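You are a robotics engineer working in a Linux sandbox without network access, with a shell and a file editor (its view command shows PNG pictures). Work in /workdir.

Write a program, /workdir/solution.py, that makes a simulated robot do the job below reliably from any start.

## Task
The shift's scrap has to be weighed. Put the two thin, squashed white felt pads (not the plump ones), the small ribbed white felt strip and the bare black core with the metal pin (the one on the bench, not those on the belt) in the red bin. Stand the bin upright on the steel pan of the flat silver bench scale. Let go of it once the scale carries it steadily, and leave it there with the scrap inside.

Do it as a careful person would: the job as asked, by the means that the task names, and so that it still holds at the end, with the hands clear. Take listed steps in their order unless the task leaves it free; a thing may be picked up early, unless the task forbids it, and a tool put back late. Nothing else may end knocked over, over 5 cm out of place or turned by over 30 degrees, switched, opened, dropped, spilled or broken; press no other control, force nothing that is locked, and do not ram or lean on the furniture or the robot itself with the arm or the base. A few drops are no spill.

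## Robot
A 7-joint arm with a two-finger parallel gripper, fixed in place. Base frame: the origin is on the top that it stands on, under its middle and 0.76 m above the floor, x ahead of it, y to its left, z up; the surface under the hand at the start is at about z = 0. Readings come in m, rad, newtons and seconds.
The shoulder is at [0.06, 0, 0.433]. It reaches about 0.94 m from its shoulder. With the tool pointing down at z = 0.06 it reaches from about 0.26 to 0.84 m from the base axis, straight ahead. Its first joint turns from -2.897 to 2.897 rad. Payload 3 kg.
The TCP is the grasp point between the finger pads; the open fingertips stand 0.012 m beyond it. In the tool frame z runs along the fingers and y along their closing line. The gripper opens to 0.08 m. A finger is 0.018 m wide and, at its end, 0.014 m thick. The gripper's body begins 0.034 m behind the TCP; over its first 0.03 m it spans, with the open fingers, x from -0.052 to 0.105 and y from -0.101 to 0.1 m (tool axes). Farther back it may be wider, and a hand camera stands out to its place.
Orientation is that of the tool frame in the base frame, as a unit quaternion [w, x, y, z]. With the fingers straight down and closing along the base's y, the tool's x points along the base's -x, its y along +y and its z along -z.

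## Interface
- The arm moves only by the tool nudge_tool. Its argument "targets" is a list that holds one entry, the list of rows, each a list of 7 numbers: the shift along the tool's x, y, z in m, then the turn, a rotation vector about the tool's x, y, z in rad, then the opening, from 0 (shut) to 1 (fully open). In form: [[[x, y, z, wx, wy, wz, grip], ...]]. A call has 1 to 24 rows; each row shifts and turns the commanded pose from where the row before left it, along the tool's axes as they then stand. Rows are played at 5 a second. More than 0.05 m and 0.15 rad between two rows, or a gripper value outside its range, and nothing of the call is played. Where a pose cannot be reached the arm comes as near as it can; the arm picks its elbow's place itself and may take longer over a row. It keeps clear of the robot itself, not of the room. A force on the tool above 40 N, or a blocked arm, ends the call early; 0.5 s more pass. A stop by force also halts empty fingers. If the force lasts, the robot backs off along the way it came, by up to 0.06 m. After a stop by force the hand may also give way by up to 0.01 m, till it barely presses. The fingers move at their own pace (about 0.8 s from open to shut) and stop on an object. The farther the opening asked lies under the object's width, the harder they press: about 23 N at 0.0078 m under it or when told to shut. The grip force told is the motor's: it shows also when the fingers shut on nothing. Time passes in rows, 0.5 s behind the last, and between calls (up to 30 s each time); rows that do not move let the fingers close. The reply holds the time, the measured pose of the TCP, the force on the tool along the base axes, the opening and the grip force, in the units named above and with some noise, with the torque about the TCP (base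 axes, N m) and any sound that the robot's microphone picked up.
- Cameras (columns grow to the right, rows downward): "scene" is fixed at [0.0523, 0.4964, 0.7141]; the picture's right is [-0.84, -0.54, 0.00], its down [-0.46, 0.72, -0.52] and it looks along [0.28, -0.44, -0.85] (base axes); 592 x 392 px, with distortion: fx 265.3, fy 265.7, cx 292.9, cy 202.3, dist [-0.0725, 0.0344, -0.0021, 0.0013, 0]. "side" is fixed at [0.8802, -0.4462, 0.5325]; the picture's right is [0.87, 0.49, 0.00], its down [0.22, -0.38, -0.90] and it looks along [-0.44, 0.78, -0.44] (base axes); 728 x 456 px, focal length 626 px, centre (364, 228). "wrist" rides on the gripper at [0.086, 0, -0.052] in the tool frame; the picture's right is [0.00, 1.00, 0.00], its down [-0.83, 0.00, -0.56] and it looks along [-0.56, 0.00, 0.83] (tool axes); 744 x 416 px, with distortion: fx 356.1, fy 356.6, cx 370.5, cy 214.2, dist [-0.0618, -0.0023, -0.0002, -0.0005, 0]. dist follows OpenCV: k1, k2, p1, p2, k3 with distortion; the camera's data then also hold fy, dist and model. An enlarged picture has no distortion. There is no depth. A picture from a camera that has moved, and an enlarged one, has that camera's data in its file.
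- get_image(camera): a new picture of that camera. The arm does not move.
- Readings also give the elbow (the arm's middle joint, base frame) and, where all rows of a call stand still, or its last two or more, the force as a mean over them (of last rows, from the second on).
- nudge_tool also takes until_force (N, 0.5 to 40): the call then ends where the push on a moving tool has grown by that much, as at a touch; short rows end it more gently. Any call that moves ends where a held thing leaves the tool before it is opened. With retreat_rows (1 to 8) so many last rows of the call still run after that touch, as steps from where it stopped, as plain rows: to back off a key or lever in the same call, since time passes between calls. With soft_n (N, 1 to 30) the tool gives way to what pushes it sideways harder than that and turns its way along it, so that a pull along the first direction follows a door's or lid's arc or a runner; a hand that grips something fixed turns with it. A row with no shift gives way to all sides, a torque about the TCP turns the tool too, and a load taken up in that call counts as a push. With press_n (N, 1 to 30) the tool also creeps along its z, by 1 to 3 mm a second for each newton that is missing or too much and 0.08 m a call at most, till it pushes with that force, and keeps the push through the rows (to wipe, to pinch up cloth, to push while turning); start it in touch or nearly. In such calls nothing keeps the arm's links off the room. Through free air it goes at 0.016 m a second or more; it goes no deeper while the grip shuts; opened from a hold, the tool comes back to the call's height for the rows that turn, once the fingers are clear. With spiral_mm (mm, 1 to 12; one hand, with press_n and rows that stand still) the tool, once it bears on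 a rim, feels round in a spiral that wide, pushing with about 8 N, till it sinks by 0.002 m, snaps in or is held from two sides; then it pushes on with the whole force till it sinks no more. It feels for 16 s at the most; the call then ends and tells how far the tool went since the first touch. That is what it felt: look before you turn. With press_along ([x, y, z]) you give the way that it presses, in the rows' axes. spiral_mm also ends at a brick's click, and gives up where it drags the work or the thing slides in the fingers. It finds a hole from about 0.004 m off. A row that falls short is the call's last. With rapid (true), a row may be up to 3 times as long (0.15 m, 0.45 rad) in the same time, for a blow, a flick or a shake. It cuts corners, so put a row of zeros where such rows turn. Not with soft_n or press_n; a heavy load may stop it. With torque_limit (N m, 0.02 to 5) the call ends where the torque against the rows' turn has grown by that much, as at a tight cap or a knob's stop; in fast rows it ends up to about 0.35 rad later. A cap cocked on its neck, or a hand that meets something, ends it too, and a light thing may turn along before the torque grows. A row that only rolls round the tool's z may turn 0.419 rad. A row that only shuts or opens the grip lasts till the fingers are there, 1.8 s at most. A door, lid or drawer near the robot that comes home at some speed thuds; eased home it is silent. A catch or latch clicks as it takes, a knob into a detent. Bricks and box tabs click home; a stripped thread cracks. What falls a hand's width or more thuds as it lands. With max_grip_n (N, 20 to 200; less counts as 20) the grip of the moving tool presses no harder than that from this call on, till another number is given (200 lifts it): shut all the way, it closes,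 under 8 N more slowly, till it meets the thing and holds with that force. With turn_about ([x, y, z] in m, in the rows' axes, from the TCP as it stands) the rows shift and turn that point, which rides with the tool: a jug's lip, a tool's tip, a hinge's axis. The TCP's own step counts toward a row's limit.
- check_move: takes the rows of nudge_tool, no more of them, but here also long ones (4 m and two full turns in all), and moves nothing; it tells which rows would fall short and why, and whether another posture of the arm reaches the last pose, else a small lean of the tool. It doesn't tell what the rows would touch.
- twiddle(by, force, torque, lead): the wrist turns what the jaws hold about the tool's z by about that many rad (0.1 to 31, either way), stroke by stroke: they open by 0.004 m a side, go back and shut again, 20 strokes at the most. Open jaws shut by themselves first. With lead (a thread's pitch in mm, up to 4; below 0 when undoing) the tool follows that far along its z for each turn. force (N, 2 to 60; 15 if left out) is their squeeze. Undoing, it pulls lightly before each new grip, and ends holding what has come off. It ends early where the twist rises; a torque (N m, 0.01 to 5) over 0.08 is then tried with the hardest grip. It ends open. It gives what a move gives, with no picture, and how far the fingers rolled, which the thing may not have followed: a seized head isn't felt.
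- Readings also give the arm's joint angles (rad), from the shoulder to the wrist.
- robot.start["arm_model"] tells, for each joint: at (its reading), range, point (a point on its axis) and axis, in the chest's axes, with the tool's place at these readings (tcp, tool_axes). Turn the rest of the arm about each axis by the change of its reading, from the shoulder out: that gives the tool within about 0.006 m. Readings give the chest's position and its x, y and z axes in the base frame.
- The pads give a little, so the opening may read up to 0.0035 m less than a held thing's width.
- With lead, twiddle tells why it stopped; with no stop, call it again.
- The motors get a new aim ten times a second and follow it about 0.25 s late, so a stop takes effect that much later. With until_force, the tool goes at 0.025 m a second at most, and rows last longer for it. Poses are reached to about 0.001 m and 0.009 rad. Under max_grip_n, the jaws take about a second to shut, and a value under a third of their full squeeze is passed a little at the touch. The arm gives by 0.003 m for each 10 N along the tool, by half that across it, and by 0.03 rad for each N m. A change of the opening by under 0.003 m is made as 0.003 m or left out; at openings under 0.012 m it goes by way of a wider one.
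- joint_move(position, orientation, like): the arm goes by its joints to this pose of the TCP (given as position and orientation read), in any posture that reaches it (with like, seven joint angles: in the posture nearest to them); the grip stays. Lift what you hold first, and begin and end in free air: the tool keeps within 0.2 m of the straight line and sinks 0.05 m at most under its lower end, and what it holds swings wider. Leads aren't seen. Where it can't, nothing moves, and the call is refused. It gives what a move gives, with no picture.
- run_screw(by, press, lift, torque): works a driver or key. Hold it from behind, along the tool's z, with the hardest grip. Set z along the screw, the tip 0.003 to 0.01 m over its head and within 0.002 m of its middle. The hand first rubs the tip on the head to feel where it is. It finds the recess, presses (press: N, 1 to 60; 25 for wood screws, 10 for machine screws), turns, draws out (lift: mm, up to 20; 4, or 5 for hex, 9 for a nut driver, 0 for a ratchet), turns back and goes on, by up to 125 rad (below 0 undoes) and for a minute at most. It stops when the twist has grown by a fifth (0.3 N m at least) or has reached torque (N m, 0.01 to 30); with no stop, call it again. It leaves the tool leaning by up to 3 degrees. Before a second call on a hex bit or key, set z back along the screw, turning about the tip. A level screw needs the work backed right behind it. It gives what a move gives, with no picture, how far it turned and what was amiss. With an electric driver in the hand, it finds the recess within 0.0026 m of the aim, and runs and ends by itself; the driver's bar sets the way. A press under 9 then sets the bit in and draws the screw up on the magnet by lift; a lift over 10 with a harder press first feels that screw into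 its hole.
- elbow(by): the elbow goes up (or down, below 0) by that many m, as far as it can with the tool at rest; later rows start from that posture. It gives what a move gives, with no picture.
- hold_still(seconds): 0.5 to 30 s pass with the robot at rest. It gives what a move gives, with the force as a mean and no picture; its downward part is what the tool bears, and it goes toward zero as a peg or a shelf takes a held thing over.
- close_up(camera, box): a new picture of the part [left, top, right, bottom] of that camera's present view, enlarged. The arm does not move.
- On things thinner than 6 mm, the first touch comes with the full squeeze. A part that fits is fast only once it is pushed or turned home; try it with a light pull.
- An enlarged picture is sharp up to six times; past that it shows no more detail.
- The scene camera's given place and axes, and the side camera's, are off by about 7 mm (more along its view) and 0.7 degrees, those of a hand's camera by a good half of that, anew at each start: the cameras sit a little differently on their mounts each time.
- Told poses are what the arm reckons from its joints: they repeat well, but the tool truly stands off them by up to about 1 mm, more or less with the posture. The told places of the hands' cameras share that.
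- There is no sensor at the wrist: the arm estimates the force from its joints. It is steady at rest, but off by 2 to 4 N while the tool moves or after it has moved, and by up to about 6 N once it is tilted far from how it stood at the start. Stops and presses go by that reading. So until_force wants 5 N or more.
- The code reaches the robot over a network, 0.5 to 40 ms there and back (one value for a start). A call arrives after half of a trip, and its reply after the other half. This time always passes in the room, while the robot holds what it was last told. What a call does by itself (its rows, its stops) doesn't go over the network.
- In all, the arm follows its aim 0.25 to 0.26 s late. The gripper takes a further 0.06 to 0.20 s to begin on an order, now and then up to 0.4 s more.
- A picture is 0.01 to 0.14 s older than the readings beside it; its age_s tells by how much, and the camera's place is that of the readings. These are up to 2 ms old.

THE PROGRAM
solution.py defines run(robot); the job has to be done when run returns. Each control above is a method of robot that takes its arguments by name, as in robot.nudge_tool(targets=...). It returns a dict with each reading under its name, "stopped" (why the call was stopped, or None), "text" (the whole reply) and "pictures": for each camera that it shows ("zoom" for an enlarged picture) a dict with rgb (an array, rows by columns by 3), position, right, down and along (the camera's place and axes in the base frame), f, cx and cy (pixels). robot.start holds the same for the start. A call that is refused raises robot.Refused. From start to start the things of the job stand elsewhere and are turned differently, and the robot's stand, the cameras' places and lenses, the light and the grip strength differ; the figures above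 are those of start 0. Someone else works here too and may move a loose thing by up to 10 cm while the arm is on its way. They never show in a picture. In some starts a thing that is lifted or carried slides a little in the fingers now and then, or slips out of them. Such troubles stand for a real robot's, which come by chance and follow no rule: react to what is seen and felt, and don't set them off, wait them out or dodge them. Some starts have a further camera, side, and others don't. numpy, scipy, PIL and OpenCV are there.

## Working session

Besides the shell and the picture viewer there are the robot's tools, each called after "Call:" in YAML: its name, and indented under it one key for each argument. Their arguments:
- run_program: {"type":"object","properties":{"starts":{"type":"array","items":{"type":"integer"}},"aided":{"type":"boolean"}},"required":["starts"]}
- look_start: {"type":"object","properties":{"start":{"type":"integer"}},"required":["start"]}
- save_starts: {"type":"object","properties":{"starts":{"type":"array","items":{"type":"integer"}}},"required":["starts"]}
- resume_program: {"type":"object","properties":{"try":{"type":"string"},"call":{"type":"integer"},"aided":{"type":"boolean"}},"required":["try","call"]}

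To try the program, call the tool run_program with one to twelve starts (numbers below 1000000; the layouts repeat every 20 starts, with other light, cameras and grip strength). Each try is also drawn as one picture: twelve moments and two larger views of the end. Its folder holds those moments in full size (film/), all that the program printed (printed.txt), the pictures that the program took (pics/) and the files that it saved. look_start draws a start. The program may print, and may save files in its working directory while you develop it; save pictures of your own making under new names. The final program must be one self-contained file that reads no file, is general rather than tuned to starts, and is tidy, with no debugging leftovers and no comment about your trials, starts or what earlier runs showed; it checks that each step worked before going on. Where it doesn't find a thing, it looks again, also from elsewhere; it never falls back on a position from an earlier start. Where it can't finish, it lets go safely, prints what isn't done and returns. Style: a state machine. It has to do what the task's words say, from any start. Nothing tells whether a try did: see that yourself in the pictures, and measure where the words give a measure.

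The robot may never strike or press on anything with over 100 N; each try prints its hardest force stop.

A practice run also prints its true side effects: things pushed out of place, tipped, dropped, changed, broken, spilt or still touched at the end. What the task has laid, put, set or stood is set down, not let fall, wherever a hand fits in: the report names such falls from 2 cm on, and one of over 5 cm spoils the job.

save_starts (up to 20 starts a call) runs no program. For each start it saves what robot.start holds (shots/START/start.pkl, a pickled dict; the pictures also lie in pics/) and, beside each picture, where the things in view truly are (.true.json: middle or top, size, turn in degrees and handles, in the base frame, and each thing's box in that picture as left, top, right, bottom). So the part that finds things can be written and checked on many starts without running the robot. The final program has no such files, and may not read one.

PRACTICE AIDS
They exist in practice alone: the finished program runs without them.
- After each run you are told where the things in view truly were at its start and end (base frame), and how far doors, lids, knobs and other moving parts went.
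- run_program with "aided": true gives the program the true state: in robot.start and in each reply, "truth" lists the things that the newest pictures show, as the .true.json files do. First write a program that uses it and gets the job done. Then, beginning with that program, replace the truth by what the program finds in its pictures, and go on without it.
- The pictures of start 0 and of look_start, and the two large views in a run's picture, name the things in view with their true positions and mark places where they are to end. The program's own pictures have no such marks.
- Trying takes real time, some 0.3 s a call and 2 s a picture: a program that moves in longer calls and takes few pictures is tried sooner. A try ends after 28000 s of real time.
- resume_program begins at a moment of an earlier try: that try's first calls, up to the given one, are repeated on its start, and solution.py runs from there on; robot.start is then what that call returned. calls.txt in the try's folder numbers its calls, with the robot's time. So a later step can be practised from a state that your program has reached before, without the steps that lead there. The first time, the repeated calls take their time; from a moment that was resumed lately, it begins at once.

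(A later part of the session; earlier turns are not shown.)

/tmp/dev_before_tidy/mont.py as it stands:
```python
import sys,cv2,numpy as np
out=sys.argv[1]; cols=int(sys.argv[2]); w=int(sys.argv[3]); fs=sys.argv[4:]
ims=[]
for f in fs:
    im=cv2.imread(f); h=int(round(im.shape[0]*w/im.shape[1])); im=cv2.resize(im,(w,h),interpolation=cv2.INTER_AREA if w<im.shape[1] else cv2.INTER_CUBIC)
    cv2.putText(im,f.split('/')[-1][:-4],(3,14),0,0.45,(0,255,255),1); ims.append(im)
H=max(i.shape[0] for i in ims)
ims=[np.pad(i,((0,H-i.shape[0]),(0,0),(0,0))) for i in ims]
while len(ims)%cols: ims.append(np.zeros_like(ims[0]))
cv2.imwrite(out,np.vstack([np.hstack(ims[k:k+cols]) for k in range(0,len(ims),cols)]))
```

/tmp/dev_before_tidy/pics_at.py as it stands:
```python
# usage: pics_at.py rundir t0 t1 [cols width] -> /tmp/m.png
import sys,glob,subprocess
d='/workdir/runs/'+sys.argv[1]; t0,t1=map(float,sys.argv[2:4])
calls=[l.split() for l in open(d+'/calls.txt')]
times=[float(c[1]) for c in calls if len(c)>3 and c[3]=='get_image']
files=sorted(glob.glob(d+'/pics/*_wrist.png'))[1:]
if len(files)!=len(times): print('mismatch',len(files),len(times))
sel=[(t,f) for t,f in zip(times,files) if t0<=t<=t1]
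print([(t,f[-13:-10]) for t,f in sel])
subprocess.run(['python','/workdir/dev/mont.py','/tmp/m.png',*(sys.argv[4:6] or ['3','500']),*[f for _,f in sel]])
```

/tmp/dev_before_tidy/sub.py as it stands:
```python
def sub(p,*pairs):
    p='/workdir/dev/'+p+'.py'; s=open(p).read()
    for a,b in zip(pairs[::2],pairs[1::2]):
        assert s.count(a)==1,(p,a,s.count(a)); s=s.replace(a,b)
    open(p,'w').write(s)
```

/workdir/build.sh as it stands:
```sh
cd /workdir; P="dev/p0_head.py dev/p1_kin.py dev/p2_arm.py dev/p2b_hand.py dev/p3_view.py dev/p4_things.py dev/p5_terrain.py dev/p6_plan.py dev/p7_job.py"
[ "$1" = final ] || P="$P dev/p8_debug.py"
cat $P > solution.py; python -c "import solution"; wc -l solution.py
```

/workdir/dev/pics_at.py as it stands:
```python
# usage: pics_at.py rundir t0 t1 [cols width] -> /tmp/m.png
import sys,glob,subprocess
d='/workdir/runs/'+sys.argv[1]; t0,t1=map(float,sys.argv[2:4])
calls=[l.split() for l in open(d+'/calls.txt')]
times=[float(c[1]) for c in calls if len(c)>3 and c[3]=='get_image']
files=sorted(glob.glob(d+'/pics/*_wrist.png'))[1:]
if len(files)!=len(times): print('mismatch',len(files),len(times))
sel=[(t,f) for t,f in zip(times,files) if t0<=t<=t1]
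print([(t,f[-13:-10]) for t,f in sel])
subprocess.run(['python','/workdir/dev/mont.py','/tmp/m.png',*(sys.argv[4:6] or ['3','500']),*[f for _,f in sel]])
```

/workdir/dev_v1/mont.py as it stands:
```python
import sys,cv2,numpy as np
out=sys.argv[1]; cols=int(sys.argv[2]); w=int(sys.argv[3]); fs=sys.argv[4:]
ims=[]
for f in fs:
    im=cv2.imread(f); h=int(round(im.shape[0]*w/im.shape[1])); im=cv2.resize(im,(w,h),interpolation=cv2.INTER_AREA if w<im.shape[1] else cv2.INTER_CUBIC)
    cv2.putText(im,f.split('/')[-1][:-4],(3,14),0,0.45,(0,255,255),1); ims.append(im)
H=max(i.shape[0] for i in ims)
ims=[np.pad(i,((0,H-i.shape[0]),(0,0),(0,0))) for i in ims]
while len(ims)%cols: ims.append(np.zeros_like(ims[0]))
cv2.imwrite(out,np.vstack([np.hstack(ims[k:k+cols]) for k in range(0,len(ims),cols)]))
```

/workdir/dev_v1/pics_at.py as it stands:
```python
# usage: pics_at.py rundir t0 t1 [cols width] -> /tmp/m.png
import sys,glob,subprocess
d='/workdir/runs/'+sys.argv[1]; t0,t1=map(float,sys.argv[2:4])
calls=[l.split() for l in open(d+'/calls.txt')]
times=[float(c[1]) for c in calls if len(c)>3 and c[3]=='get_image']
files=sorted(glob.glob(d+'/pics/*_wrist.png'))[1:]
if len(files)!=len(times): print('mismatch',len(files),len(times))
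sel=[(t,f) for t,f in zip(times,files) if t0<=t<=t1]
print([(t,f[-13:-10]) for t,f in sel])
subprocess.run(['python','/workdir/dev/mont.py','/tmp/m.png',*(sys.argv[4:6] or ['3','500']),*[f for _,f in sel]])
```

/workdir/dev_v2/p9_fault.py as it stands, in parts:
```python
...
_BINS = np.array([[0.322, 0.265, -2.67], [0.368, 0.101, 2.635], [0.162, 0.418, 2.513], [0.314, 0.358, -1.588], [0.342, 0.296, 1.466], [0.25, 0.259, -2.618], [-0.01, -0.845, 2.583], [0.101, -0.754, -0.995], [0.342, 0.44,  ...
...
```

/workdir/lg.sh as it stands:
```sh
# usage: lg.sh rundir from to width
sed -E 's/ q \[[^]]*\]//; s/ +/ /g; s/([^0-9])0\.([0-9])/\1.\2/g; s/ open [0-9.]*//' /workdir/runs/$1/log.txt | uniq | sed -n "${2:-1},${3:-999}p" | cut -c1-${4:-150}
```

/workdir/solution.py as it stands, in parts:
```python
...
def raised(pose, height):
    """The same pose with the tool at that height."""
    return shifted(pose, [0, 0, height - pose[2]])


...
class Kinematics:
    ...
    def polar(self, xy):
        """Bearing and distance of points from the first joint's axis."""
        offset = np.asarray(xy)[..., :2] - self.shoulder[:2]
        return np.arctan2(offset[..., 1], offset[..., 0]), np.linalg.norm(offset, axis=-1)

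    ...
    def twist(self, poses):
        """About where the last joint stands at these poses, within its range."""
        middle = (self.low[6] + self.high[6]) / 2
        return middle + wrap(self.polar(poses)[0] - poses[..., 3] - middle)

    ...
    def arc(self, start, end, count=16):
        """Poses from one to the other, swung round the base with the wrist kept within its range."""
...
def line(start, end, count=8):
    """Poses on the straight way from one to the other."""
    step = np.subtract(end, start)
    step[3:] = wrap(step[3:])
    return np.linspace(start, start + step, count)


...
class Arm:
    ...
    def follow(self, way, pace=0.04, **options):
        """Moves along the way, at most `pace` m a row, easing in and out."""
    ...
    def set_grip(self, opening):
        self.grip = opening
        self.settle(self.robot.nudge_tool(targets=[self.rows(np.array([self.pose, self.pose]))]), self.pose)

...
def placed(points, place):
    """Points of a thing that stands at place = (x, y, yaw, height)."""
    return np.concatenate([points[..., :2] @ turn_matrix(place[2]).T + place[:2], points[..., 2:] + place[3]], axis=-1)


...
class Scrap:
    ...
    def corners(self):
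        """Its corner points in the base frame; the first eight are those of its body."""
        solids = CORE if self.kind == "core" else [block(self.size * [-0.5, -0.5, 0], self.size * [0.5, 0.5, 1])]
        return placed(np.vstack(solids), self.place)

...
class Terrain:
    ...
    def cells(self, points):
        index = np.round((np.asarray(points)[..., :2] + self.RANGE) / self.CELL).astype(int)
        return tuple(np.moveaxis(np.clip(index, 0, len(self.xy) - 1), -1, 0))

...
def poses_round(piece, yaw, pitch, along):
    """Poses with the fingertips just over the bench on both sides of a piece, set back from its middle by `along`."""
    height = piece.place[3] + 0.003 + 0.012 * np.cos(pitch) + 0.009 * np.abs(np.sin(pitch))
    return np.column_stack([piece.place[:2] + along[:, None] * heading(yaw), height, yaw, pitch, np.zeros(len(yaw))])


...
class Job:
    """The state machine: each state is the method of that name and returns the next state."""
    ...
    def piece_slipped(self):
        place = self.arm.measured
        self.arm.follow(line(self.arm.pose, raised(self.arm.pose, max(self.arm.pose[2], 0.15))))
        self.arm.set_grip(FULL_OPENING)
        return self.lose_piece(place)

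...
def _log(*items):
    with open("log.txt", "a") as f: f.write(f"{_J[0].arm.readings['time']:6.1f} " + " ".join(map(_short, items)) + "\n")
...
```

```bash
cd /workdir; sh lg.sh 038_start162 | awk '$1>125' | cut -c1-170| head -50; python dev/pics_at.py 038_start162 140 172 3 500; cat /tmp/survey_check.txt
```

```text
 129.0 sight core [.42 .468 .765] size [26. 42. 19.] mis .40 n1
 130.7 line_up (.0091 [[.42 .468 .015 2.336 0. 0. ]]) 8
 130.7 PICK at [.42 .468 .095 2.336 0. 0. ]
 138.5 pinch ok .0210 .0252 20.5000 3.2s
 138.5 STOW at [.42 .468 .015 2.336 0. 0. ]
 142.2 confirm bin [-0. -0. -0.]
 143.6 line_up (.8401 [[ .167 .363 .036 2.605 .175 -.384]]) 8
 152.5 CHOOSE at [ .167 .363 .155 2.605 .175 -.384]
 152.5 COUNT at [ .167 .363 .155 2.605 .175 -.384]
 155.1 find_bin [.162 .416 2.518 0. ]
 155.1 contents {'felt': 3, 'core': 1}
 155.1 FIND_SCALE at [.144 .423 .361 2.793 .524 0. ]
 158.8 find_scale [.459 .176 3.928 0. ]
 158.8 GRIP_BIN at [.456 .195 .329 1.745 .524 0. ]
 162.3 confirm bin [-0. .002 .006]
 163.3 line_up (.1159 [[.221 .376 .059 7.236 0. 0. ] [.523 .112 .077 7.07 0. 0. ]]) 8
 169.3 CARRY_BIN at [.221 .376 .059 .953 0. 0. ]
 173.1 CHECK_SCALE at [.542 .192 .119 .787 0. 0. ]
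 173.1 confirm scale [-0. .002 -.002]
 175.3 SET_BIN_DOWN at [.523 .113 .119 .787 0. 0. ]
 178.6 stop stopped in row 14: the force on the tool changed by as much as was ask [ 0. -.001 .012]
 180.7 lowered True -.0003 (-.4000 -1.2000 2.3000)
 189.7 steady (1.4000 -.3000 4.5000) .0011
 194.0 VERIFY at [.523 .112 .155 .786 0. 0. ]
 196.6 find_bin [.47 .165 2.358 .018]
 196.6 confirm scale [-0. -.002 -.006]
 196.6 final COUNT [-.001 -.003] -1.5617
 196.6 COUNT at [.481 .18 .361 1.047 .524 0. ]
 198.0 find_bin [.47 .164 2.357 .018]
 198.0 contents {'felt': 3, 'core': 1}
[(142.2, '121'), (148.9, '126'), (155.1, '132'), (158.8, '136'), (162.3, '139')]
46 4 [0.001 0.001 0.001 0.019] ['0.01', '0.15', '0.01', '0.01'] tips
47 4 [0.002 0.019 0.002 0.001] ['0.01', '0.10', '0.01', '0.53'] tips
58 4 [0.004 0.005 0.002 0.022] ['0.08', 'rake', '0.26', '0.02'] tips
59 4 [0.    0.004 0.003 0.022] ['0.07', 'rake', '0.26', '0.04'] tips
41 4 [0.001 0.018 0.001 0.002] ['0.01', '0.06', '0.07', '0.05'] tips
42 4 [0.002 0.003 0.004 0.016] ['0.05', '0.11', '0.03', '0.01'] tips
43 4 [0.002 0.001 0.018 0.002] ['0.04', '0.02', '0.44', '0.04'] tips
44 4 [0.002 0.004 0.004 0.02 ] ['0.04', '0.01', '0.24', '0.45'] tips
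45 4 [0.003 0.002 0.002 0.018] ['0.04', '0.02', '0.04', '0.03'] tips
48 4 [0.001 0.002 0.017 0.004] ['0.26', '0.10', '0.02', '1.24'] tips
78 4 [0.001 0.002 0.001 0.022] ['0.08', 'rake', '0.26', '0.05'] tips
69 4 [0.001 0.002 0.017 0.005] ['0.05', '0.11', '0.02', '0.26'] tips
70 4 [0.003 0.016 0.002 0.003] ['0.05', '0.02', '0.11', '0.06'] tips
71 4 [0.001 0.001 0.018 0.001] ['0.04', '0.02', '0.03', '0.06'] tips
72 4 [0.002 0.002 0.001 0.03 ] ['0.03', '0.02', '1.14', '1.47'] tips
73 4 [0.004 0.002 0.004 0.017] ['0.04', '0.02', '0.11', '0.02'] tips
74 4 [0.002 0.001 0.016 0.001] ['0.05', '0.03', '0.17', '0.10'] tips
75 4 [0.002 0.001 0.001 0.016] ['0.10', '0.25', '1.66', '0.02'] tips
76 4 [0.002 0.003 0.017 0.004] ['0.26', '0.10', '0.03', '1.24'] tips
77 4 [0.001 0.004 0.003 0.018] ['0.04', '0.01', '0.24', '0.23'] tips
80 4 [0.002 0.002 0.004 0.017] ['0.25', '0.01', '1.23', '0.03'] tips
66 4 [0.003 0.002 0.002 0.02 ] ['0.01', '0.15', '0.01', '0.01'] tips
67 4 [0.002 0.001 0.001 0.018] ['0.02', '0.01', '0.58', '0.10'] tips
95 4 [0.005 0.002 0.019 0.001] ['0.25', '0.10', '0.03', '1.10'] tips
100 5 [0.001 0.002 0.001 0.018 0.021] ['0.01', '0.25', '1.58', '0.25'] tips
101 4 [0.003 0.002 0.018 0.002] ['0.01', '0.07', '0.06', '0.03'] tips
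102 4 [0.001 0.001 0.018 0.002] ['0.06', '0.11', '0.01', '0.03'] tips
103 4 [0.001 0.001 0.018 0.002] ['0.04', '0.02', '0.44', '0.05'] tips
106 4 [0.003 0.001 0.002 0.019] ['0.01', '0.15', '0.01', '0.01'] tips
107 4 [0.001 0.002 0.001 0.017] ['0.02', '0.01', '0.54', '0.10'] tips
108 4 [0.007 0.006 0.013 0.007] ['0.26', '0.02', '0.02', '0.91'] tips
118 4 [0.002 0.002 0.001 0.019] ['0.08', 'rake', '0.26', '0.03'] tips
137 4 [0.001 0.001 0.001 0.018] ['0.04', '0.09', '0.23', '0.24'] tips
139 4 [0.001 0.002 0.001 0.028] ['rake', '0.26', '0.07', '0.06'] tips
159 4 [0.003 0.003 0.005 0.021] ['rake', '0.07', '0.26', '0.04'] tips
160 4 [0.001 0.001 0.002 0.016] ['0.25', '0.01', '1.21', '0.03'] tips
161 4 [0.001 0.001 0.017 0.001] ['0.01', '0.07', '0.06', '0.04'] tips
162 4 [0.001 0.001 0.017 0.002] ['0.05', '0.03', '0.02', '0.03'] tips
163 4 [0.001 0.002 0.002 0.019] ['0.04', '0.14', '0.02', '0.44'] tips
166 4 [0.002 0.001 0.001 0.018] ['0.01', '0.15', '0.01', '0.01'] tips
167 4 [0.    0.001 0.    0.018] ['0.02', '0.53', '0.01', '0.10'] tips
173 4 [0.002 0.002 0.017 0.001] ['0.04', '0.02', '0.03', '0.05'] tips
174 4 [0.001 0.002 0.017 0.003] ['0.05', '0.02', '0.17', '0.02'] tips
178 4 [0.002 0.002 0.002 0.018] ['0.26', 'rake', '0.08', '0.03'] tips
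179 4 [0.001 0.002 0.002 0.022] ['0.26', '0.07', 'rake', '0.05'] tips
```

View /tmp/m.png

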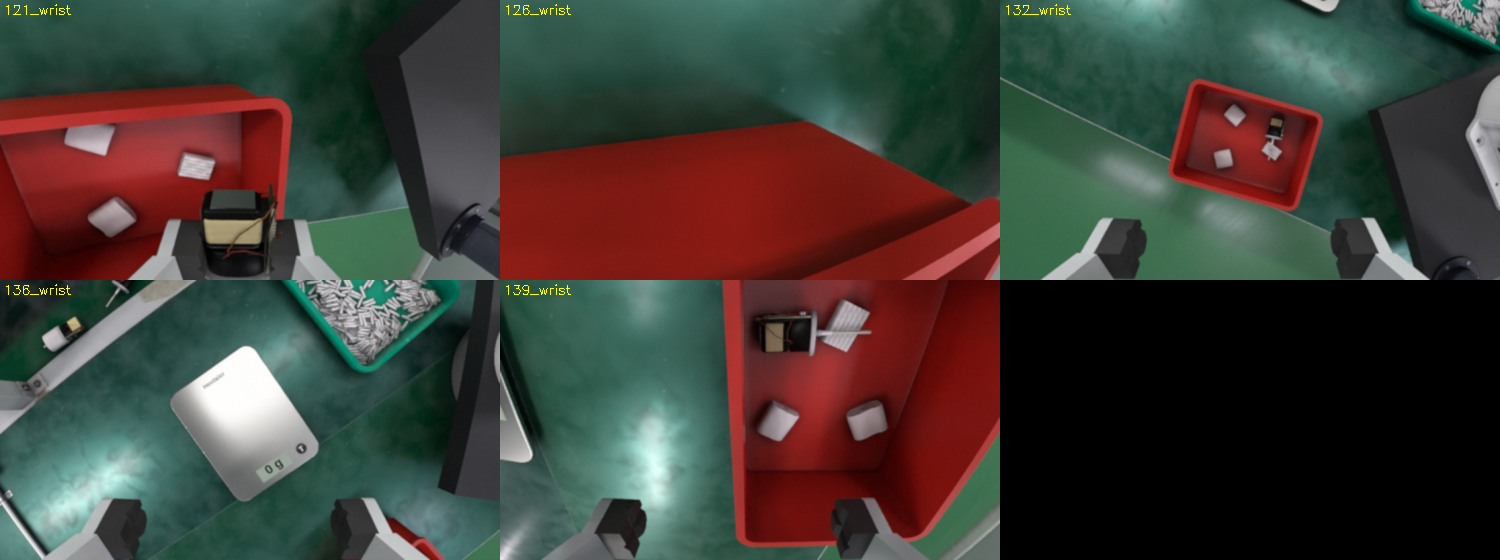

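```bash
cd /workdir; sh lg.sh 037_start162 | awk '$1>120 && $1<156' | cut -c1-150; sh lg.sh 038_start162 | grep -E "SEARCH|pinch no|sight None" | cut -c1-150;  awk 'NR>=128 && NR<=133' runs/037_start162/calls.txt | cut -c1-120
```

```text
 124.2 sight core [.421 .462 6.972] size [26. 42. 19.] mis .91 n3
 124.2 APPROACH at [ .36 .433 .122 .698 -.262 0. ]
 128.4 sight core [.422 .468 .72 ] size [26. 42. 19.] mis .47 n1
 130.7 line_up (.0100 [[.422 .468 .015 2.29 0. 0. ]]) 8
 130.7 PICK at [.422 .468 .095 2.29 0. 0. ]
 138.7 pinch no .0210 .0210 .1000 3.2s
 141.9 pinch no .0175 .0180 .0000 3.2s
 145.1 pinch no .0140 .0141 .1000 3.2s
 148.9 SEARCH at [.422 .468 .095 2.29 0. 0. ]
 151.5 cand (c[.5 .48]) {'felt': 0, 'core': 1}
 151.5 CHOOSE at [.405 .482 .277 2.443 .524 0. ]
 151.5 cand (c[.5 .48]) {'felt': 0, 'core': 1}
 151.5 INSPECT at [.405 .482 .277 2.443 .524 0. ]
 155.7 sight core [.501 .488 .405] size [26. 42. 19.] mis .53 n1
 155.7 APPROACH at [ .516 .41 .122 1.745 -.262 0. ]
 155.7 travel failed 0 ()
 155.7 CHOOSE at [ .516 .41 .122 1.745 -.262 0. ]
 155.7 cand (c[.5 .49]) {'felt': 0, 'core': 1}
 155.7 INSPECT at [ .516 .41 .122 1.745 -.262 0. ]
128 171.4 s get_image
129 172.1 s nudge_tool
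130 172.1 s get_image
131 176.1 s joint_move
132 176.1 s get_image
133 176.9 s nudge_tool
```

```bash
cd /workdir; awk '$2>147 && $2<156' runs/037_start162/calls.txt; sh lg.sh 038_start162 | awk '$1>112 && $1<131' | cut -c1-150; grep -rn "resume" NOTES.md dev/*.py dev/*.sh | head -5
```

```text
106 147.8 s nudge_tool
107 148.9 s nudge_tool
108 149.0 s check_move
109 151.5 s nudge_tool
110 151.5 s get_image
111 153.0 s check_move
112 155.7 s nudge_tool
113 155.7 s get_image
 120.2 CHOOSE at [.209 .419 .155 1.995 .175 .349]
 120.2 cand (c[.42 .47]) {'felt': 0, 'core': 1}
 120.2 INSPECT at [.209 .419 .155 1.995 .175 .349]
 124.6 sight core [.427 .472 .943] size [26. 42. 19.] mis .77 n1
 124.6 APPROACH at [ .388 .408 .122 1.047 -.262 0. ]
 129.0 sight core [.42 .468 .765] size [26. 42. 19.] mis .40 n1
 130.7 line_up (.0091 [[.42 .468 .015 2.336 0. 0. ]]) 8
 130.7 PICK at [.42 .468 .095 2.336 0. 0. ]
```

Call:
resume_program:
  try: "037_start162"
  call: 110

```text
start 162: the program ran to its end; ended at 318 s after 125 calls; force stops 0; side effects: none; picture: runs/039_start162/film.png
truly, at the start (base frame, m): crushed pad middle [0.675, 0.337, 0.006], turned -10.0 degrees; reject bin middle [0.162, 0.418, 0.043], turned 144.0 degrees; crushed pad middle [0.547, 0.359, 0.006], turned -2.0 degrees; ribbed felt strip middle [0.417, 0.601, 0.005], turned -135.0 degrees; core with a torn wire middle [0.41, 0.481, 0.009], turned -135.0 degrees; bench scale pan top [0.472, 0.164, 0.018], turned -135.0 degrees
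truly, at the end (base frame, m): crushed pad middle [0.524, 0.158, 0.027], turned 107.0 degrees; reject bin middle [0.472, 0.166, 0.061], turned 135.0 degrees; crushed pad middle [0.467, 0.215, 0.027], turned -17.0 degrees; ribbed felt strip middle [0.434, 0.132, 0.025], turned -67.0 degrees; core with a torn wire middle [0.443, 0.126, 0.039], turned -135.0 degrees; bench scale pan top [0.472, 0.164, 0.018], turned -135.0 degrees; bench scale middle [0.46, 0.177, 0.009], turned -135.0 degrees; bench scale tare button middle [0.36, 0.199, 0.019], slid to -0.0 (shut 0.0, open 0.002); wick sleeve middle [0.33, 0.015, 0.005], turned -133.0 degrees; wick sleeve middle [0.355, -0.007, 0.005], turned -131.0 degrees; wick sleeve middle [0.327, 0.012, 0.005], turned -133.0 degrees; wick sleeve middle [0.371, -0.02, 0.005], turned -132.0 degrees; wick sleeve middle [0.322, 0.006, 0.009], turned -155.0 degrees; wick sleeve middle [0.3, 0.027, 0.009], turned -74.0 degrees; wick sleeve middle [0.346, -0.014, 0.009], turned -57.0 degrees; wick sleeve middle [0.303, 0.023, 0.008], turned -72.0 degrees
truly, parts that move: bench scale tare button slides from 0 (shut) to 2 (open) mm: -0 at the start, -0 to -0 on the way, -0 at the end; test key slides from 0 (shut) to 5 (open) mm: -0 at the start, -0 to -0 on the way, -0 at the end; tester power switch turns from 0 (shut) to 90 (open) degrees: 90 at the start, 90 to 90 on the way, 90 at the end; emergency stop slides from 0 (shut) to 9 (open) mm: -0 at the start, -0 to -0 on the way, -0 at the end; call lamp switch turns from 0 (shut) to 90 (open) degrees: 0 at the start, 0 to 0 on the way, 0 at the end; bench lamp switch turns from 0 (shut) to 90 (open) degrees: 90 at the start, 90 to 90 on the way, 90 at the end; counter zero key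 slides from 0 (shut) to 5 (open) mm: -0 at the start, -0 to -0 on the way, -0 at the end
```

```bash
cd /workdir; sh lg.sh 039_start162 | cut -c1-160| head -70; cat runs/039_start162/printed.txt; python dev/pics_at.py 039_start162 168 205 3 500
```

```text
 151.5 SURVEY at [ .406 .482 .277 2.445 .524 -.004]
 154.7 swing True
 167.6 find_bin [.168 .417 2.517 0. ]
 167.6 find_scale [.465 .172 3.925 0. ]
 167.6 CHOOSE at [.377 .123 .44 .369 .384 0. ]
 167.6 cand (c[.5 .48]) {'felt': 3, 'core': 1}
 167.6 INSPECT at [.377 .123 .44 .369 .384 0. ]
 175.4 sight core [.511 .484 .587] size [26. 42. 19.] mis .83 n1
 175.4 APPROACH at [ .448 .438 .122 .698 -.262 0. ]
 177.9 sight core [.507 .481 .457] size [26. 42. 19.] mis .63 n1
 177.9 line_up None 8
 177.9 APPROACH at [.534 .449 .095 .587 0. 0. ]
 180.9 sight core [.504 .484 .424] size [26. 42. 19.] mis .82 n1
 182.5 line_up (.2578 [[.47 .56 .015 6.707 0. 0. ] [.525 .438 .015 6.707 0. 0. ]]) 8
 182.5 SHOVE at [.47 .56 .095 .424 0. 0. ]
 200.1 INSPECT at [.517 .456 .095 .424 0. 0. ]
 202.6 sight core [.554 .375 .484] size [26. 42. 19.] mis 1.02 n1
 202.6 APPROACH at [ .469 .423 .122 1.047 -.262 0. ]
 206.1 sight core [.556 .376 .54 ] size [26. 42. 19.] mis .40 n1
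 207.6 line_up (.1532 [[.559 .372 .015 2.111 0. 0. ]]) 8
 207.6 PICK at [.559 .372 .095 2.111 0. 0. ]
 215.6 pinch ok .0210 .0252 21.1000 3.1s
 215.6 STOW at [.559 .372 .015 2.111 0. 0. ]
 219.6 confirm bin [ .001 -.001 -.001]
 221.0 line_up (.5116 [[ .156 .369 .037 2.517 .175 -.384]]) 8
 229.9 CHOOSE at [ .156 .369 .155 2.517 .175 -.384]
 229.9 cand () {'felt': 3, 'core': 0}
 229.9 SURVEY at [ .156 .369 .155 2.517 .175 -.384]
 234.0 swing True
 241.1 find_bin [.161 .417 2.521 0. ]
 241.1 find_scale [.459 .176 3.93 0. ]
 241.1 CHOOSE at [-.004 .354 .44 1.75 .175 0. ]
 241.1 cand () {'felt': 3, 'core': 0}
 241.1 SURVEY at [-.004 .354 .44 1.75 .175 0. ]
 244.8 swing True
 251.9 find_bin [.161 .417 2.517 0. ]
 251.9 find_scale [.459 .176 3.927 0. ]
 251.9 CHOOSE at [.54 .141 .44 .286 .262 0. ]
 251.9 cand () {'felt': 3, 'core': 0}
 251.9 SURVEY at [.54 .141 .44 .286 .262 0. ]
 259.4 swing True
 271.7 find_bin [.161 .417 2.521 0. ]
 271.7 find_scale None
 271.7 CHOOSE at [-.004 .354 .44 1.75 .175 0. ]
 271.7 cand () {'felt': 3, 'core': 0}
 271.7 FIND_SCALE at [-.004 .354 .44 1.75 .175 0. ]
 278.2 find_scale [.459 .176 3.927 0. ]
 278.2 GRIP_BIN at [.477 .183 .329 .349 .524 0. ]
 281.7 confirm bin [.001 .001 .001]
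 282.9 line_up (.1156 [[.221 .376 .059 7.235 0. 0. ] [.523 .112 .077 7.069 0. 0. ]]) 8
 288.9 CARRY_BIN at [.221 .376 .059 .952 0. 0. ]
 292.6 CHECK_SCALE at [.542 .193 .119 .786 0. 0. ]
 292.6 confirm scale [-0. .001 -.002]
 294.8 SET_BIN_DOWN at [.523 .113 .119 .786 0. 0. ]
 298.1 stop stopped in row 14: the force on the tool changed by as much as was ask [0. .001 .011]
 300.2 lowered True -.0007 (-1.8000 -1.9000 2.6000)
 309.3 steady (-.5000 -.9000 5.8000) .0010
 314.1 VERIFY at [ .524 .114 .155 .784 .004 -.002]
 316.7 find_bin [.471 .165 2.358 .018]
 316.7 confirm scale [-0. -.002 -.006]
 316.7 final COUNT [-.002 -.003] -1.5620
 316.7 COUNT at [.48 .181 .361 1.047 .524 0. ]
 318.0 find_bin [.471 .166 2.357 .018]
 318.0 contents {'felt': 3, 'core': 1}
mismatch 36 59
[(175.4, '236'), (177.9, '239'), (180.9, '248'), (202.6, '266')]
```

View /tmp/m.png

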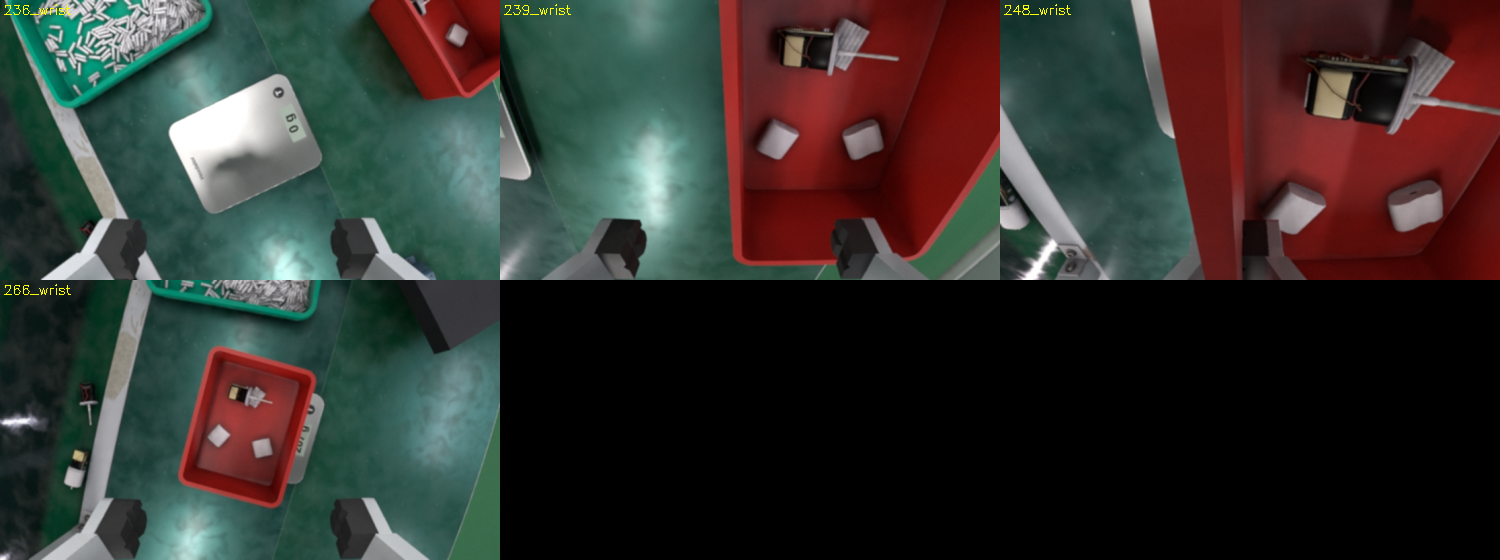

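```bash
cd /workdir; python - <<'E'
import sys; sys.path.insert(0,'/workdir/dev')
from sub import sub
sub('p6_plan', '''        at_piece = poses_round(piece, piece.place[2] + turn + facing, pitch, np.zeros(len(turn)))
        poses, ends = (at_piece + np.pad(shift[:, None] * ahead, ((0, 0), (0, 4))) for shift in (-back, length - 0.025))
        goals = piece.place[:2] + length[:, None] * ahead
        lanes = piece.corners[:, None, :2] + np.array([0.5, 1])[:, None, None, None] * (goals - piece.place[:2])
''', '''        poses = poses_round(piece, piece.place[2] + turn + facing, pitch, np.zeros(len(turn)))
        poses[:, :2] -= back[:, None] * ahead
        ends, goals = poses.copy(), piece.place[:2] + length[:, None] * ahead
        ends[:, :2] += (length[:, None] + 0.01) * ahead
        lanes = np.vstack([piece.corners[:, None, :2] + share * length[:, None] * ahead for share in (0.5, 1)])
''', '''        costs = 8 * (back + length) - 30 * gain + np.abs(pitch) + np.abs(np.sin(2 * turn)) + np.abs(np.sin(2 * facing))
        costs += 20 * (self.kin.polar(goals)[1] - 0.75).clip(0)
        useful = free[self.terrain.cells(lanes)].all(axis=(0, 1)) & (gain > 0.01)
''', '''        costs = 8 * length - 30 * gain + 20 * back + 20 * (self.kin.polar(goals)[1] - 0.75).clip(0)
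        costs += np.abs(pitch) + 0.6 * (np.abs(np.sin(2 * turn)) + np.abs(np.sin(2 * facing)))
        useful = free[self.terrain.cells(lanes)].all(axis=0) & (gain > 0.01)
''')
E
sh build.sh; cat dev/p9_fault.py >> solution.py; cat >> solution.py <<'E'
def _core_at(x, y, yaw, z=0.1):
    def act(job, inner):
        arm = job.arm
        arm.follow(line(arm.pose, raised(arm.pose, 0.2)))
        goal = arm.pose.copy(); goal[:2] = placed(np.array([x, y, 0]), job.scene.scale)[:2]; goal[4:] = 0
        goal[3] = min((job.scene.scale[2] + yaw + k * np.pi for k in (0, 1)), key=lambda a: abs(job.kin.twist(np.r_[goal[:3], a, 0, 0])))
        arm.follow(job.kin.arc(arm.pose, goal)); arm.follow(line(arm.pose, raised(arm.pose, z)), until_force=8)
        g = arm.grip; arm.set_grip(0.05); arm.set_grip(g); _log("FAULT dropped at", arm.pose)
        return job.piece_slipped()
    return act
_plain = Job.stow; _done = []
def _stow(job):
    n = int(np.argmin(np.linalg.norm(_BINS[:, :2] - job.scene.bin[:2], axis=1)))
    if job.piece.kind == "core" and not _done:
        _done.append(1); return _core_at(*SPOTS[n])(job, None)
    return _plain(job)
Job.stow = _stow
FAULTS = {}
SPOTS = {1: (-0.335, -0.16, np.pi / 2, 0.085), 13: (-0.34, -0.2, np.pi / 2 + 0.3, 0.085), 7: (-0.34, -0.28, np.pi / 2, 0.09), 9: (-0.44, -0.275, 0.0, 0.09)}
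E
OMP_NUM_THREADS=1 OPENBLAS_NUM_THREADS=1 timeout 500 python dev/shove_test2.py 037_start162 037_start163 037_start167 037_start174
```

```text
1907 solution.py
037_start162 {'g': 84, 'sg': 3}
037_start163 {'g': 70, 'sg': 5, 'ssg': 3, 'none': 2}
037_start167 {'g': 86, 'sg': 2, 'snone': 1}
037_start174 {'g': 64, 'sg': 8, 'ssg': 2, 'snone': 1}
```

Call:
run_program:
  starts: [161,173,167,129]

```text
start 161: the program ran to its end; ended at 354 s after 237 calls; force stops 0; side effects: none; picture: runs/040_start161/film.png
truly, at the start (base frame, m): crushed pad middle [0.766, -0.289, 0.006], turned -55.0 degrees; reject bin middle [0.368, 0.101, 0.043], turned 151.0 degrees; crushed pad middle [0.691, -0.184, 0.006], turned -47.0 degrees; ribbed felt strip middle [0.77, 0.08, 0.005], turned 180.0 degrees; core with a torn wire middle [0.68, -0.001, 0.009], turned 180.0 degrees; bench scale pan top [0.5, -0.268, 0.018], turned 180.0 degrees; bench scale tare button middle [0.445, -0.164, 0.019], slid to -0.0 (shut 0.0, open 0.002); bench scale middle [0.5, -0.25, 0.009], turned 180.0 degrees
truly, at the end (base frame, m): crushed pad middle [0.553, -0.264, 0.027], turned 62.0 degrees; reject bin middle [0.499, -0.265, 0.061], turned 90.0 degrees; crushed pad middle [0.529, -0.224, 0.027], turned -63.0 degrees; ribbed felt strip middle [0.448, -0.264, 0.026], turned -20.0 degrees; core with a torn wire middle [0.818, -0.074, 0.01], turned 5.0 degrees; bench scale pan top [0.5, -0.268, 0.018], turned 180.0 degrees; wick sleeve middle [0.3, -0.348, 0.005], turned -176.0 degrees; wick sleeve middle [0.302, -0.376, 0.005], turned -178.0 degrees; wick sleeve middle [0.298, -0.327, 0.005], turned -177.0 degrees; wick sleeve middle [0.285, -0.319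, 0.009], turned -104.0 degrees; wick sleeve middle [0.293, -0.347, 0.005], turned -176.0 degrees; wick sleeve middle [0.281, -0.328, 0.009], turned -138.0 degrees; wick sleeve middle [0.268, -0.332, 0.013], turned -115.0 degrees; wick sleeve middle [0.265, -0.338, 0.014], turned -110.0 degrees; wick sleeve middle [0.292, -0.324, 0.005], turned -177.0 degrees; wick sleeve middle [0.282, -0.313, 0.009], turned -104.0 degrees
truly, parts that move: bench scale tare button slides from 0 (shut) to 2 (open) mm: -0 at the start, -0 to -0 on the way, -0 at the end; test key slides from 0 (shut) to 5 (open) mm: -0 at the start, -0 to -0 on the way, -0 at the end; tester power switch turns from 0 (shut) to 90 (open) degrees: 90 at the start, 90 to 90 on the way, 90 at the end; emergency stop slides from 0 (shut) to 9 (open) mm: -0 at the start, -0 to -0 on the way, -0 at the end; call lamp switch turns from 0 (shut) to 90 (open) degrees: 0 at the start, 0 to 0 on the way, 0 at the end; bench lamp switch turns from 0 (shut) to 90 (open) degrees: 90 at the start, 90 to 90 on the way, 90 at the end; counter zero key slides from 0 (shut) to 5 (open) mm: -0 at the start, -0 to -0 on the way, -0 at the end; belt stop key slides from 0 (shut) to 5 (open) mm: -0 at the start, -0 to -0 on the way, -0 at the end
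Not done: 1 core piece(s) not known to be in the bin.

start 173: the program ran to its end; ended at 257 s after 177 calls; force stops 0; side effects: none; picture: runs/040_start173/film.png
truly, at the start (base frame, m): crushed pad middle [0.746, 0.338, 0.006], turned -10.0 degrees; reject bin middle [0.267, 0.322, 0.043], turned -97.0 degrees; crushed pad middle [0.618, 0.359, 0.006], turned -2.0 degrees; ribbed felt strip middle [0.488, 0.601, 0.005], turned -135.0 degrees; core with a torn wire middle [0.481, 0.481, 0.009], turned -135.0 degrees; bench scale pan top [0.543, 0.164, 0.018], turned -135.0 degrees; bench scale tare button middle [0.431, 0.199, 0.019], slid to -0.0 (shut 0.0, open 0.002); bench scale middle [0.53, 0.177, 0.009], turned -135.0 degrees; wick sleeve middle [0.362, 0.027, 0.013], turned -82.0 degrees; wick sleeve middle [0.345, 0.017, 0.017], turned 3.0 degrees; wick sleeve middle [0.374, 0.023, 0.008], turned -72.0 degrees; wick sleeve middle [0.376, 0.018, 0.009], turned -72.0 degrees; wick sleeve middle [0.345, 0.013, 0.013], turned -52.0 degrees; wick sleeve middle [0.356, 0.012, 0.013], turned -37.0 degrees; wick sleeve middle [0.357, 0.017, 0.005], turned -81.0 degrees; wick sleeve middle [0.359, 0.008, 0.012], turned -42.0 degrees
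truly, at the end (base frame, m): crushed pad middle [0.535, 0.216, 0.027], turned 163.0 degrees; reject bin middle [0.541, 0.167, 0.061], turned 135.0 degrees; crushed pad middle [0.512, 0.126, 0.027], turned -20.0 degrees; ribbed felt strip middle [0.578, 0.2, 0.026], turned 112.0 degrees; core with a torn wire middle [0.496, 0.149, 0.032], turned -134.0 degrees; bench scale pan top [0.543, 0.164, 0.018], turned -135.0 degrees; bench scale middle [0.53, 0.177, 0.009], turned -135.0 degrees; bench scale tare button middle [0.431, 0.199, 0.019], slid to -0.0 (shut 0.0, open 0.002); wick sleeve middle [0.393, 0.006, 0.009], turned -155.0 degrees; wick sleeve middle [0.416, -0.014, 0.009], turned -57.0 degrees; wick sleeve middle [0.374, 0.023, 0.008], turned -72.0 degrees; wick sleeve middle [0.362, 0.027, 0.013], turned -82.0 degrees; wick sleeve middle [0.384, 0.002, 0.014], turned -117.0 degrees; wick sleeve middle [0.419, -0.018, 0.009], turned -55.0 degrees; wick sleeve middle [0.427, -0.024, 0.009], turned -59.0 degrees; wick sleeve middle [0.376, 0.018, 0.009], turned -72.0 degrees
truly, parts that move: bench scale tare button slides from 0 (shut) to 2 (open) mm: -0 at the start, -0 to -0 on the way, -0 at the end; test key slides from 0 (shut) to 5 (open) mm: -0 at the start, -0 to -0 on the way, -0 at the end; tester power switch turns from 0 (shut) to 90 (open) degrees: 90 at the start, 90 to 90 on the way, 90 at the end; emergency stop slides from 0 (shut) to 9 (open) mm: -0 at the start, -0 to -0 on the way, -0 at the end; call lamp switch turns from 0 (shut) to 90 (open) degrees: 0 at the start, 0 to 0 on the way, 0 at the end; bench lamp switch turns from 0 (shut) to 90 (open) degrees: 90 at the start, 90 to 90 on the way, 90 at the end; counter zero key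 slides from 0 (shut) to 5 (open) mm: -0 at the start, -0 to -0 on the way, -0 at the end; belt stop key slides from 0 (shut) to 5 (open) mm: -0 at the start, -0 to -0 on the way, -0 at the end

start 167: the program ran to its end; ended at 304 s after 200 calls; force stops 0; side effects: none; picture: runs/040_start167/film.png
truly, at the start (base frame, m): crushed pad middle [0.389, -0.234, 0.006], turned 35.0 degrees; reject bin middle [0.101, -0.754, 0.043], turned -57.0 degrees; crushed pad middle [0.283, -0.309, 0.006], turned 43.0 degrees; ribbed felt strip middle [0.02, -0.23, 0.005], turned -90.0 degrees; core with a torn wire middle [0.1, -0.32, 0.009], turned -90.0 degrees; bench scale pan top [0.368, -0.5, 0.018], turned -90.0 degrees; tester power switch middle [0.223, -0.047, 0.05], turned to 90.0 degrees (shut 0.0, open 90.0); fitted pad middle [0.663, -0.312, 0.007], turned 177.0 degrees; test key middle [0.169, -0.047, 0.05], slid to -0.0 (shut 0.0, open 0.005); finished core middle [0.662, -0.328, 0.006], turned 177.0 degrees; call lamp switch middle [0.298, 0.1, 0.065], turned to 0.0 degrees (shut 0.0, open 90.0); bench scale middle [0.35, -0.5, 0.009], turned -90.0 degrees
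truly, at the end (base frame, m): crushed pad middle [0.328, -0.457, 0.027], turned -2.0 degrees; reject bin middle [0.37, -0.503, 0.061], turned 0.0 degrees; crushed pad middle [0.368, -0.554, 0.027], turned 159.0 degrees; ribbed felt strip middle [0.406, -0.552, 0.026], turned -1.0 degrees; core with a torn wire middle [0.361, -0.448, 0.03], turned -115.0 degrees; bench scale pan top [0.368, -0.5, 0.018], turned -90.0 degrees; bench scale middle [0.35, -0.5, 0.009], turned -90.0 degrees; bench scale tare button middle [0.264, -0.555, 0.019], slid to -0.0 (shut 0.0, open 0.002); wick sleeve middle [0.373, -0.718, 0.009], turned -110.0 degrees; wick sleeve middle [0.404, -0.715, 0.009], turned -12.0 degrees; wick sleeve middle [0.419, -0.715, 0.009], turned -14.0 degrees; wick sleeve middle [0.409, -0.716, 0.009], turned -10.0 degrees; wick sleeve middle [0.37, -0.727, 0.014], turned -72.0 degrees; wick sleeve middle [0.348, -0.719, 0.008], turned -27.0 degrees; wick sleeve middle [0.337, -0.725, 0.013], turned -37.0 degrees; wick sleeve middle [0.374, -0.716, 0.005], turned -93.0 degrees
truly, parts that move: tester power switch turns from 0 (shut) to 90 (open) degrees: 90 at the start, 90 to 90 on the way, 90 at the end; test key slides from 0 (shut) to 5 (open) mm: -0 at the start, -0 to -0 on the way, -0 at the end; call lamp switch turns from 0 (shut) to 90 (open) degrees: 0 at the start, 0 to 0 on the way, 0 at the end; bench scale tare button slides from 0 (shut) to 2 (open) mm: -0 at the start, -0 to -0 on the way, -0 at the end; emergency stop slides from 0 (shut) to 9 (open) mm: -0 at the start, -0 to -0 on the way, -0 at the end; bench lamp switch turns from 0 (shut) to 90 (open) degrees: 90 at the start, 90 to 90 on the way, 90 at the end

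start 129: the program ran to its end; ended at 276 s after 199 calls; force stops 0; side effects: none; picture: runs/040_start129/film.png
truly, at the start (base frame, m): crushed pad middle [0.781, 0.302, 0.006], turned -10.0 degrees; reject bin middle [0.276, 0.395, 0.043], turned 130.0 degrees; crushed pad middle [0.653, 0.324, 0.006], turned -2.0 degrees; ribbed felt strip middle [0.523, 0.566, 0.005], turned -135.0 degrees; core with a torn wire middle [0.516, 0.445, 0.009], turned -135.0 degrees; bench scale pan top [0.578, 0.129, 0.018], turned -135.0 degrees
truly, at the end (base frame, m): crushed pad middle [0.63, 0.128, 0.027], turned 112.0 degrees; reject bin middle [0.574, 0.129, 0.061], turned 135.0 degrees; crushed pad middle [0.567, 0.181, 0.027], turned -18.0 degrees; ribbed felt strip middle [0.546, 0.08, 0.026], turned -63.0 degrees; core with a torn wire middle [0.624, 0.158, 0.03], turned 62.0 degrees; bench scale pan top [0.578, 0.129, 0.018], turned -135.0 degrees; bench scale middle [0.566, 0.142, 0.009], turned -135.0 degrees; bench scale tare button middle [0.466, 0.163, 0.019], slid to -0.0 (shut 0.0, open 0.002); wick sleeve middle [0.428, -0.029, 0.009], turned -155.0 degrees; wick sleeve middle [0.452, -0.049, 0.009], turned -57.0 degrees; wick sleeve middle [0.409, -0.012, 0.008], turned -72.0 degrees; wick sleeve middle [0.397, -0.008, 0.013], turned -82.0 degrees; wick sleeve middle [0.419, -0.033, 0.014], turned -117.0 degrees; wick sleeve middle [0.454, -0.053, 0.009], turned -55.0 degrees; wick sleeve middle [0.463, -0.059, 0.009], turned -59.0 degrees; wick sleeve middle [0.411, -0.017, 0.009], turned -72.0 degrees
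truly, parts that move: bench scale tare button slides from 0 (shut) to 2 (open) mm: -0 at the start, -0 to -0 on the way, -0 at the end; test key slides from 0 (shut) to 5 (open) mm: -0 at the start, -0 to -0 on the way, -0 at the end; tester power switch turns from 0 (shut) to 90 (open) degrees: 90 at the start, 90 to 90 on the way, 90 at the end; emergency stop slides from 0 (shut) to 9 (open) mm: -0 at the start, -0 to -0 on the way, -0 at the end; call lamp switch turns from 0 (shut) to 90 (open) degrees: 0 at the start, 0 to 0 on the way, 0 at the end; bench lamp switch turns from 0 (shut) to 90 (open) degrees: 90 at the start, 90 to 90 on the way, 90 at the end; counter zero key slides from 0 (shut) to 5 (open) mm: -0 at the start, -0 to -0 on the way, -0 at the end
```

```bash
cd /workdir; for r in 161 173 167 129; do echo == $r; sh lg.sh 040_start$r | awk '/FAULT dropped/{f=1} f&&n++<24' | grep -v -E "cand|CHOOSE" | cut -c1-130; done
```

```text
== 161
 212.1 FAULT dropped at [ .834 -.089 .085 -1.568 0. 0. ]
 214.8 SEARCH at [ .834 -.089 .15 -1.568 0. 0. ]
 220.1 swing True
 241.6 COUNT at [ .883 -.089 .273 3.142 .262 0. ]
 246.1 find_bin [.368 .101 2.63 0. ]
 246.1 contents {'felt': 3, 'core': 0}
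 251.3 find_bin [.369 .101 2.63 0. ]
 251.3 contents {'felt': 3, 'core': 0}
 255.5 find_bin [.368 .1 2.627 0. ]
 255.5 contents {'felt': 3, 'core': 0}
 255.5 SURVEY at [ .438 -.019 .329 2.094 0. 0. ]
 260.2 swing True
 270.2 find_bin [.367 .101 2.634 0. ]
 270.2 find_scale [ .5 -.249 3.144 0. ]
 270.2 SURVEY at [-.004 .354 .44 1.75 .175 0. ]
 273.8 swing True
 282.7 find_bin None
== 173
 169.0 FAULT dropped at [ .624 .558 .085 -.48 0. 0. ]
 171.8 SEARCH at [ .626 .56 .15 -.48 0. 0. ]
 173.8 INSPECT at [ .587 .589 .273 -.698 .262 0. ]
 177.9 sight core [.589 .549 1.828] size [26. 42. 19.] mis .83 n2
 177.9 APPROACH at [ .524 .576 .122 -.349 -.262 0. ]
 187.1 sight core [.59 .552 1.94 ] size [26. 42. 19.] mis .55 n1
 188.5 line_up (.4280 [[.59 .552 .017 3.511 .349 0. ]]) 8
 188.5 PICK at [.565 .542 .093 3.511 .349 0. ]
 197.0 pinch ok .0210 .0253 16.4000 3.7s
 197.0 STOW at [.59 .552 .017 3.511 .349 0. ]
 202.9 confirm bin [-.001 0. .002]
 204.1 line_up (.7651 [[.299 .279 .038 7.651 .175 .349]]) 8
 212.9 COUNT at [.299 .279 .155 1.368 .175 .349]
 215.6 find_bin [.265 .322 1.454 0. ]
 215.6 contents {'felt': 3, 'core': 1}
 215.6 FIND_SCALE at [.269 .34 .361 1.396 .524 0. ]
 218.7 find_scale [.529 .177 3.928 0. ]
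 218.7 GRIP_BIN at [.544 .189 .329 .698 .524 0. ]
 224.4 confirm bin [ .001 -.001 .005]
 225.6 line_up (.2076 [[.275 .393 .059 3.03 0. 0. ] [.593 .113 .077 7.07 0. 0. ]]) 8
== 167
 205.5 FAULT dropped at [ .061 -.257 .09 .12 0. 0. ]
 208.1 SEARCH at [ .061 -.257 .15 .12 0. 0. ]
 208.1 elbow .3741
 208.1 elbow still .3741
 214.4 swing True
 217.6 INSPECT at [ .148 -.288 .262 -.349 .785 0. ]
 224.1 sight core [ .06 -.265 1.486] size [26. 42. 19.] mis .95 n1
 224.1 APPROACH at [ .047 -.328 .122 1.396 -.262 0. ]
 228.6 sight core [ .062 -.258 1.658] size [26. 42. 19.] mis .34 n1
 230.4 line_up (.4161 [[ .062 -.258 .015 6.371 0. 0. ]]) 8
 230.4 PICK at [ .062 -.258 .095 .087 0. 0. ]
 239.0 pinch ok .0210 .0251 22.9000 3.7s
 239.0 STOW at [ .062 -.258 .015 .087 0. 0. ]
 243.7 confirm bin [ .001 -0. .002]
 245.2 line_up (1.0124 [[ .139 -.737 .036 4.857 .175 -.314]]) 8
 254.2 COUNT at [ .139 -.737 .155 -1.426 .175 -.314]
 258.2 find_bin [ .1 -.754 2.151 0. ]
 258.2 contents {'felt': 3, 'core': 1}
 258.2 FIND_SCALE at [ .12 -.755 .361 -0. .524 0. ]
 262.1 find_scale [ .349 -.5 4.713 0. ]
== 129
 188.5 FAULT dropped at [.57 .567 .152 .248 .228 .002]
 190.6 SEARCH at [.57 .567 .152 .248 .228 .002]
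 194.1 INSPECT at [ .581 .548 .277 -1.047 .524 0. ]
 198.4 sight core [.574 .565 1.726] size [26. 42. 19.] mis .62 n1
 198.4 APPROACH at [ .521 .612 .122 -.698 -.262 0. ]
 201.7 sight None
 203.0 line_up (.0263 [[.574 .565 .015 6.439 0. 0. ]]) 8
 203.0 PICK at [.574 .565 .095 .156 0. 0. ]
 211.2 pinch ok .0210 .0251 25.4000 3.4s
 211.2 STOW at [.574 .565 .015 .156 0. 0. ]
 218.3 confirm bin [ .001 .001 -.002]
 219.6 line_up (1.2328 [[.31 .425 .036 2.619 .175 .349]]) 8
 228.8 COUNT at [.31 .425 .155 2.619 .175 .349]
 231.4 find_bin [.275 .394 2.268 0. ]
 231.4 contents {'felt': 3, 'core': 1}
 231.4 FIND_SCALE at [.258 .401 .361 2.793 .524 0. ]
 235.0 find_scale [.566 .141 3.925 0. ]
 235.0 GRIP_BIN at [.557 .156 .329 2.094 .524 0. ]
 239.3 confirm bin [.001 .002 .007]
 240.4 line_up (.1292 [[.323 .341 .059 6.987 0. 0. ] [.629 .077 .077 7.067 0. 0. ]]) 8
```

```bash
cd /workdir; python dev/pics_at.py 040_start161 213 243 3 600;  sh lg.sh 040_start161 | awk '$1>212' | grep cand | head -5; sh lg.sh 040_start129 | awk '$1>196 && $1<203'| cut -c1-150
```

```text
[(225.4, '177'), (229.1, '180'), (241.6, '186')]
 225.3 cand () {'felt': 0, 'core': 1}
 229.0 cand () {'felt': 0, 'core': 1}
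 241.6 cand () {'felt': 0, 'core': 1}
 255.5 cand () {'felt': 0, 'core': 1}
 270.2 cand () {'felt': 0, 'core': 1}
 198.4 sight core [.574 .565 1.726] size [26. 42. 19.] mis .62 n1
 198.4 APPROACH at [ .521 .612 .122 -.698 -.262 0. ]
 201.7 sight None
```

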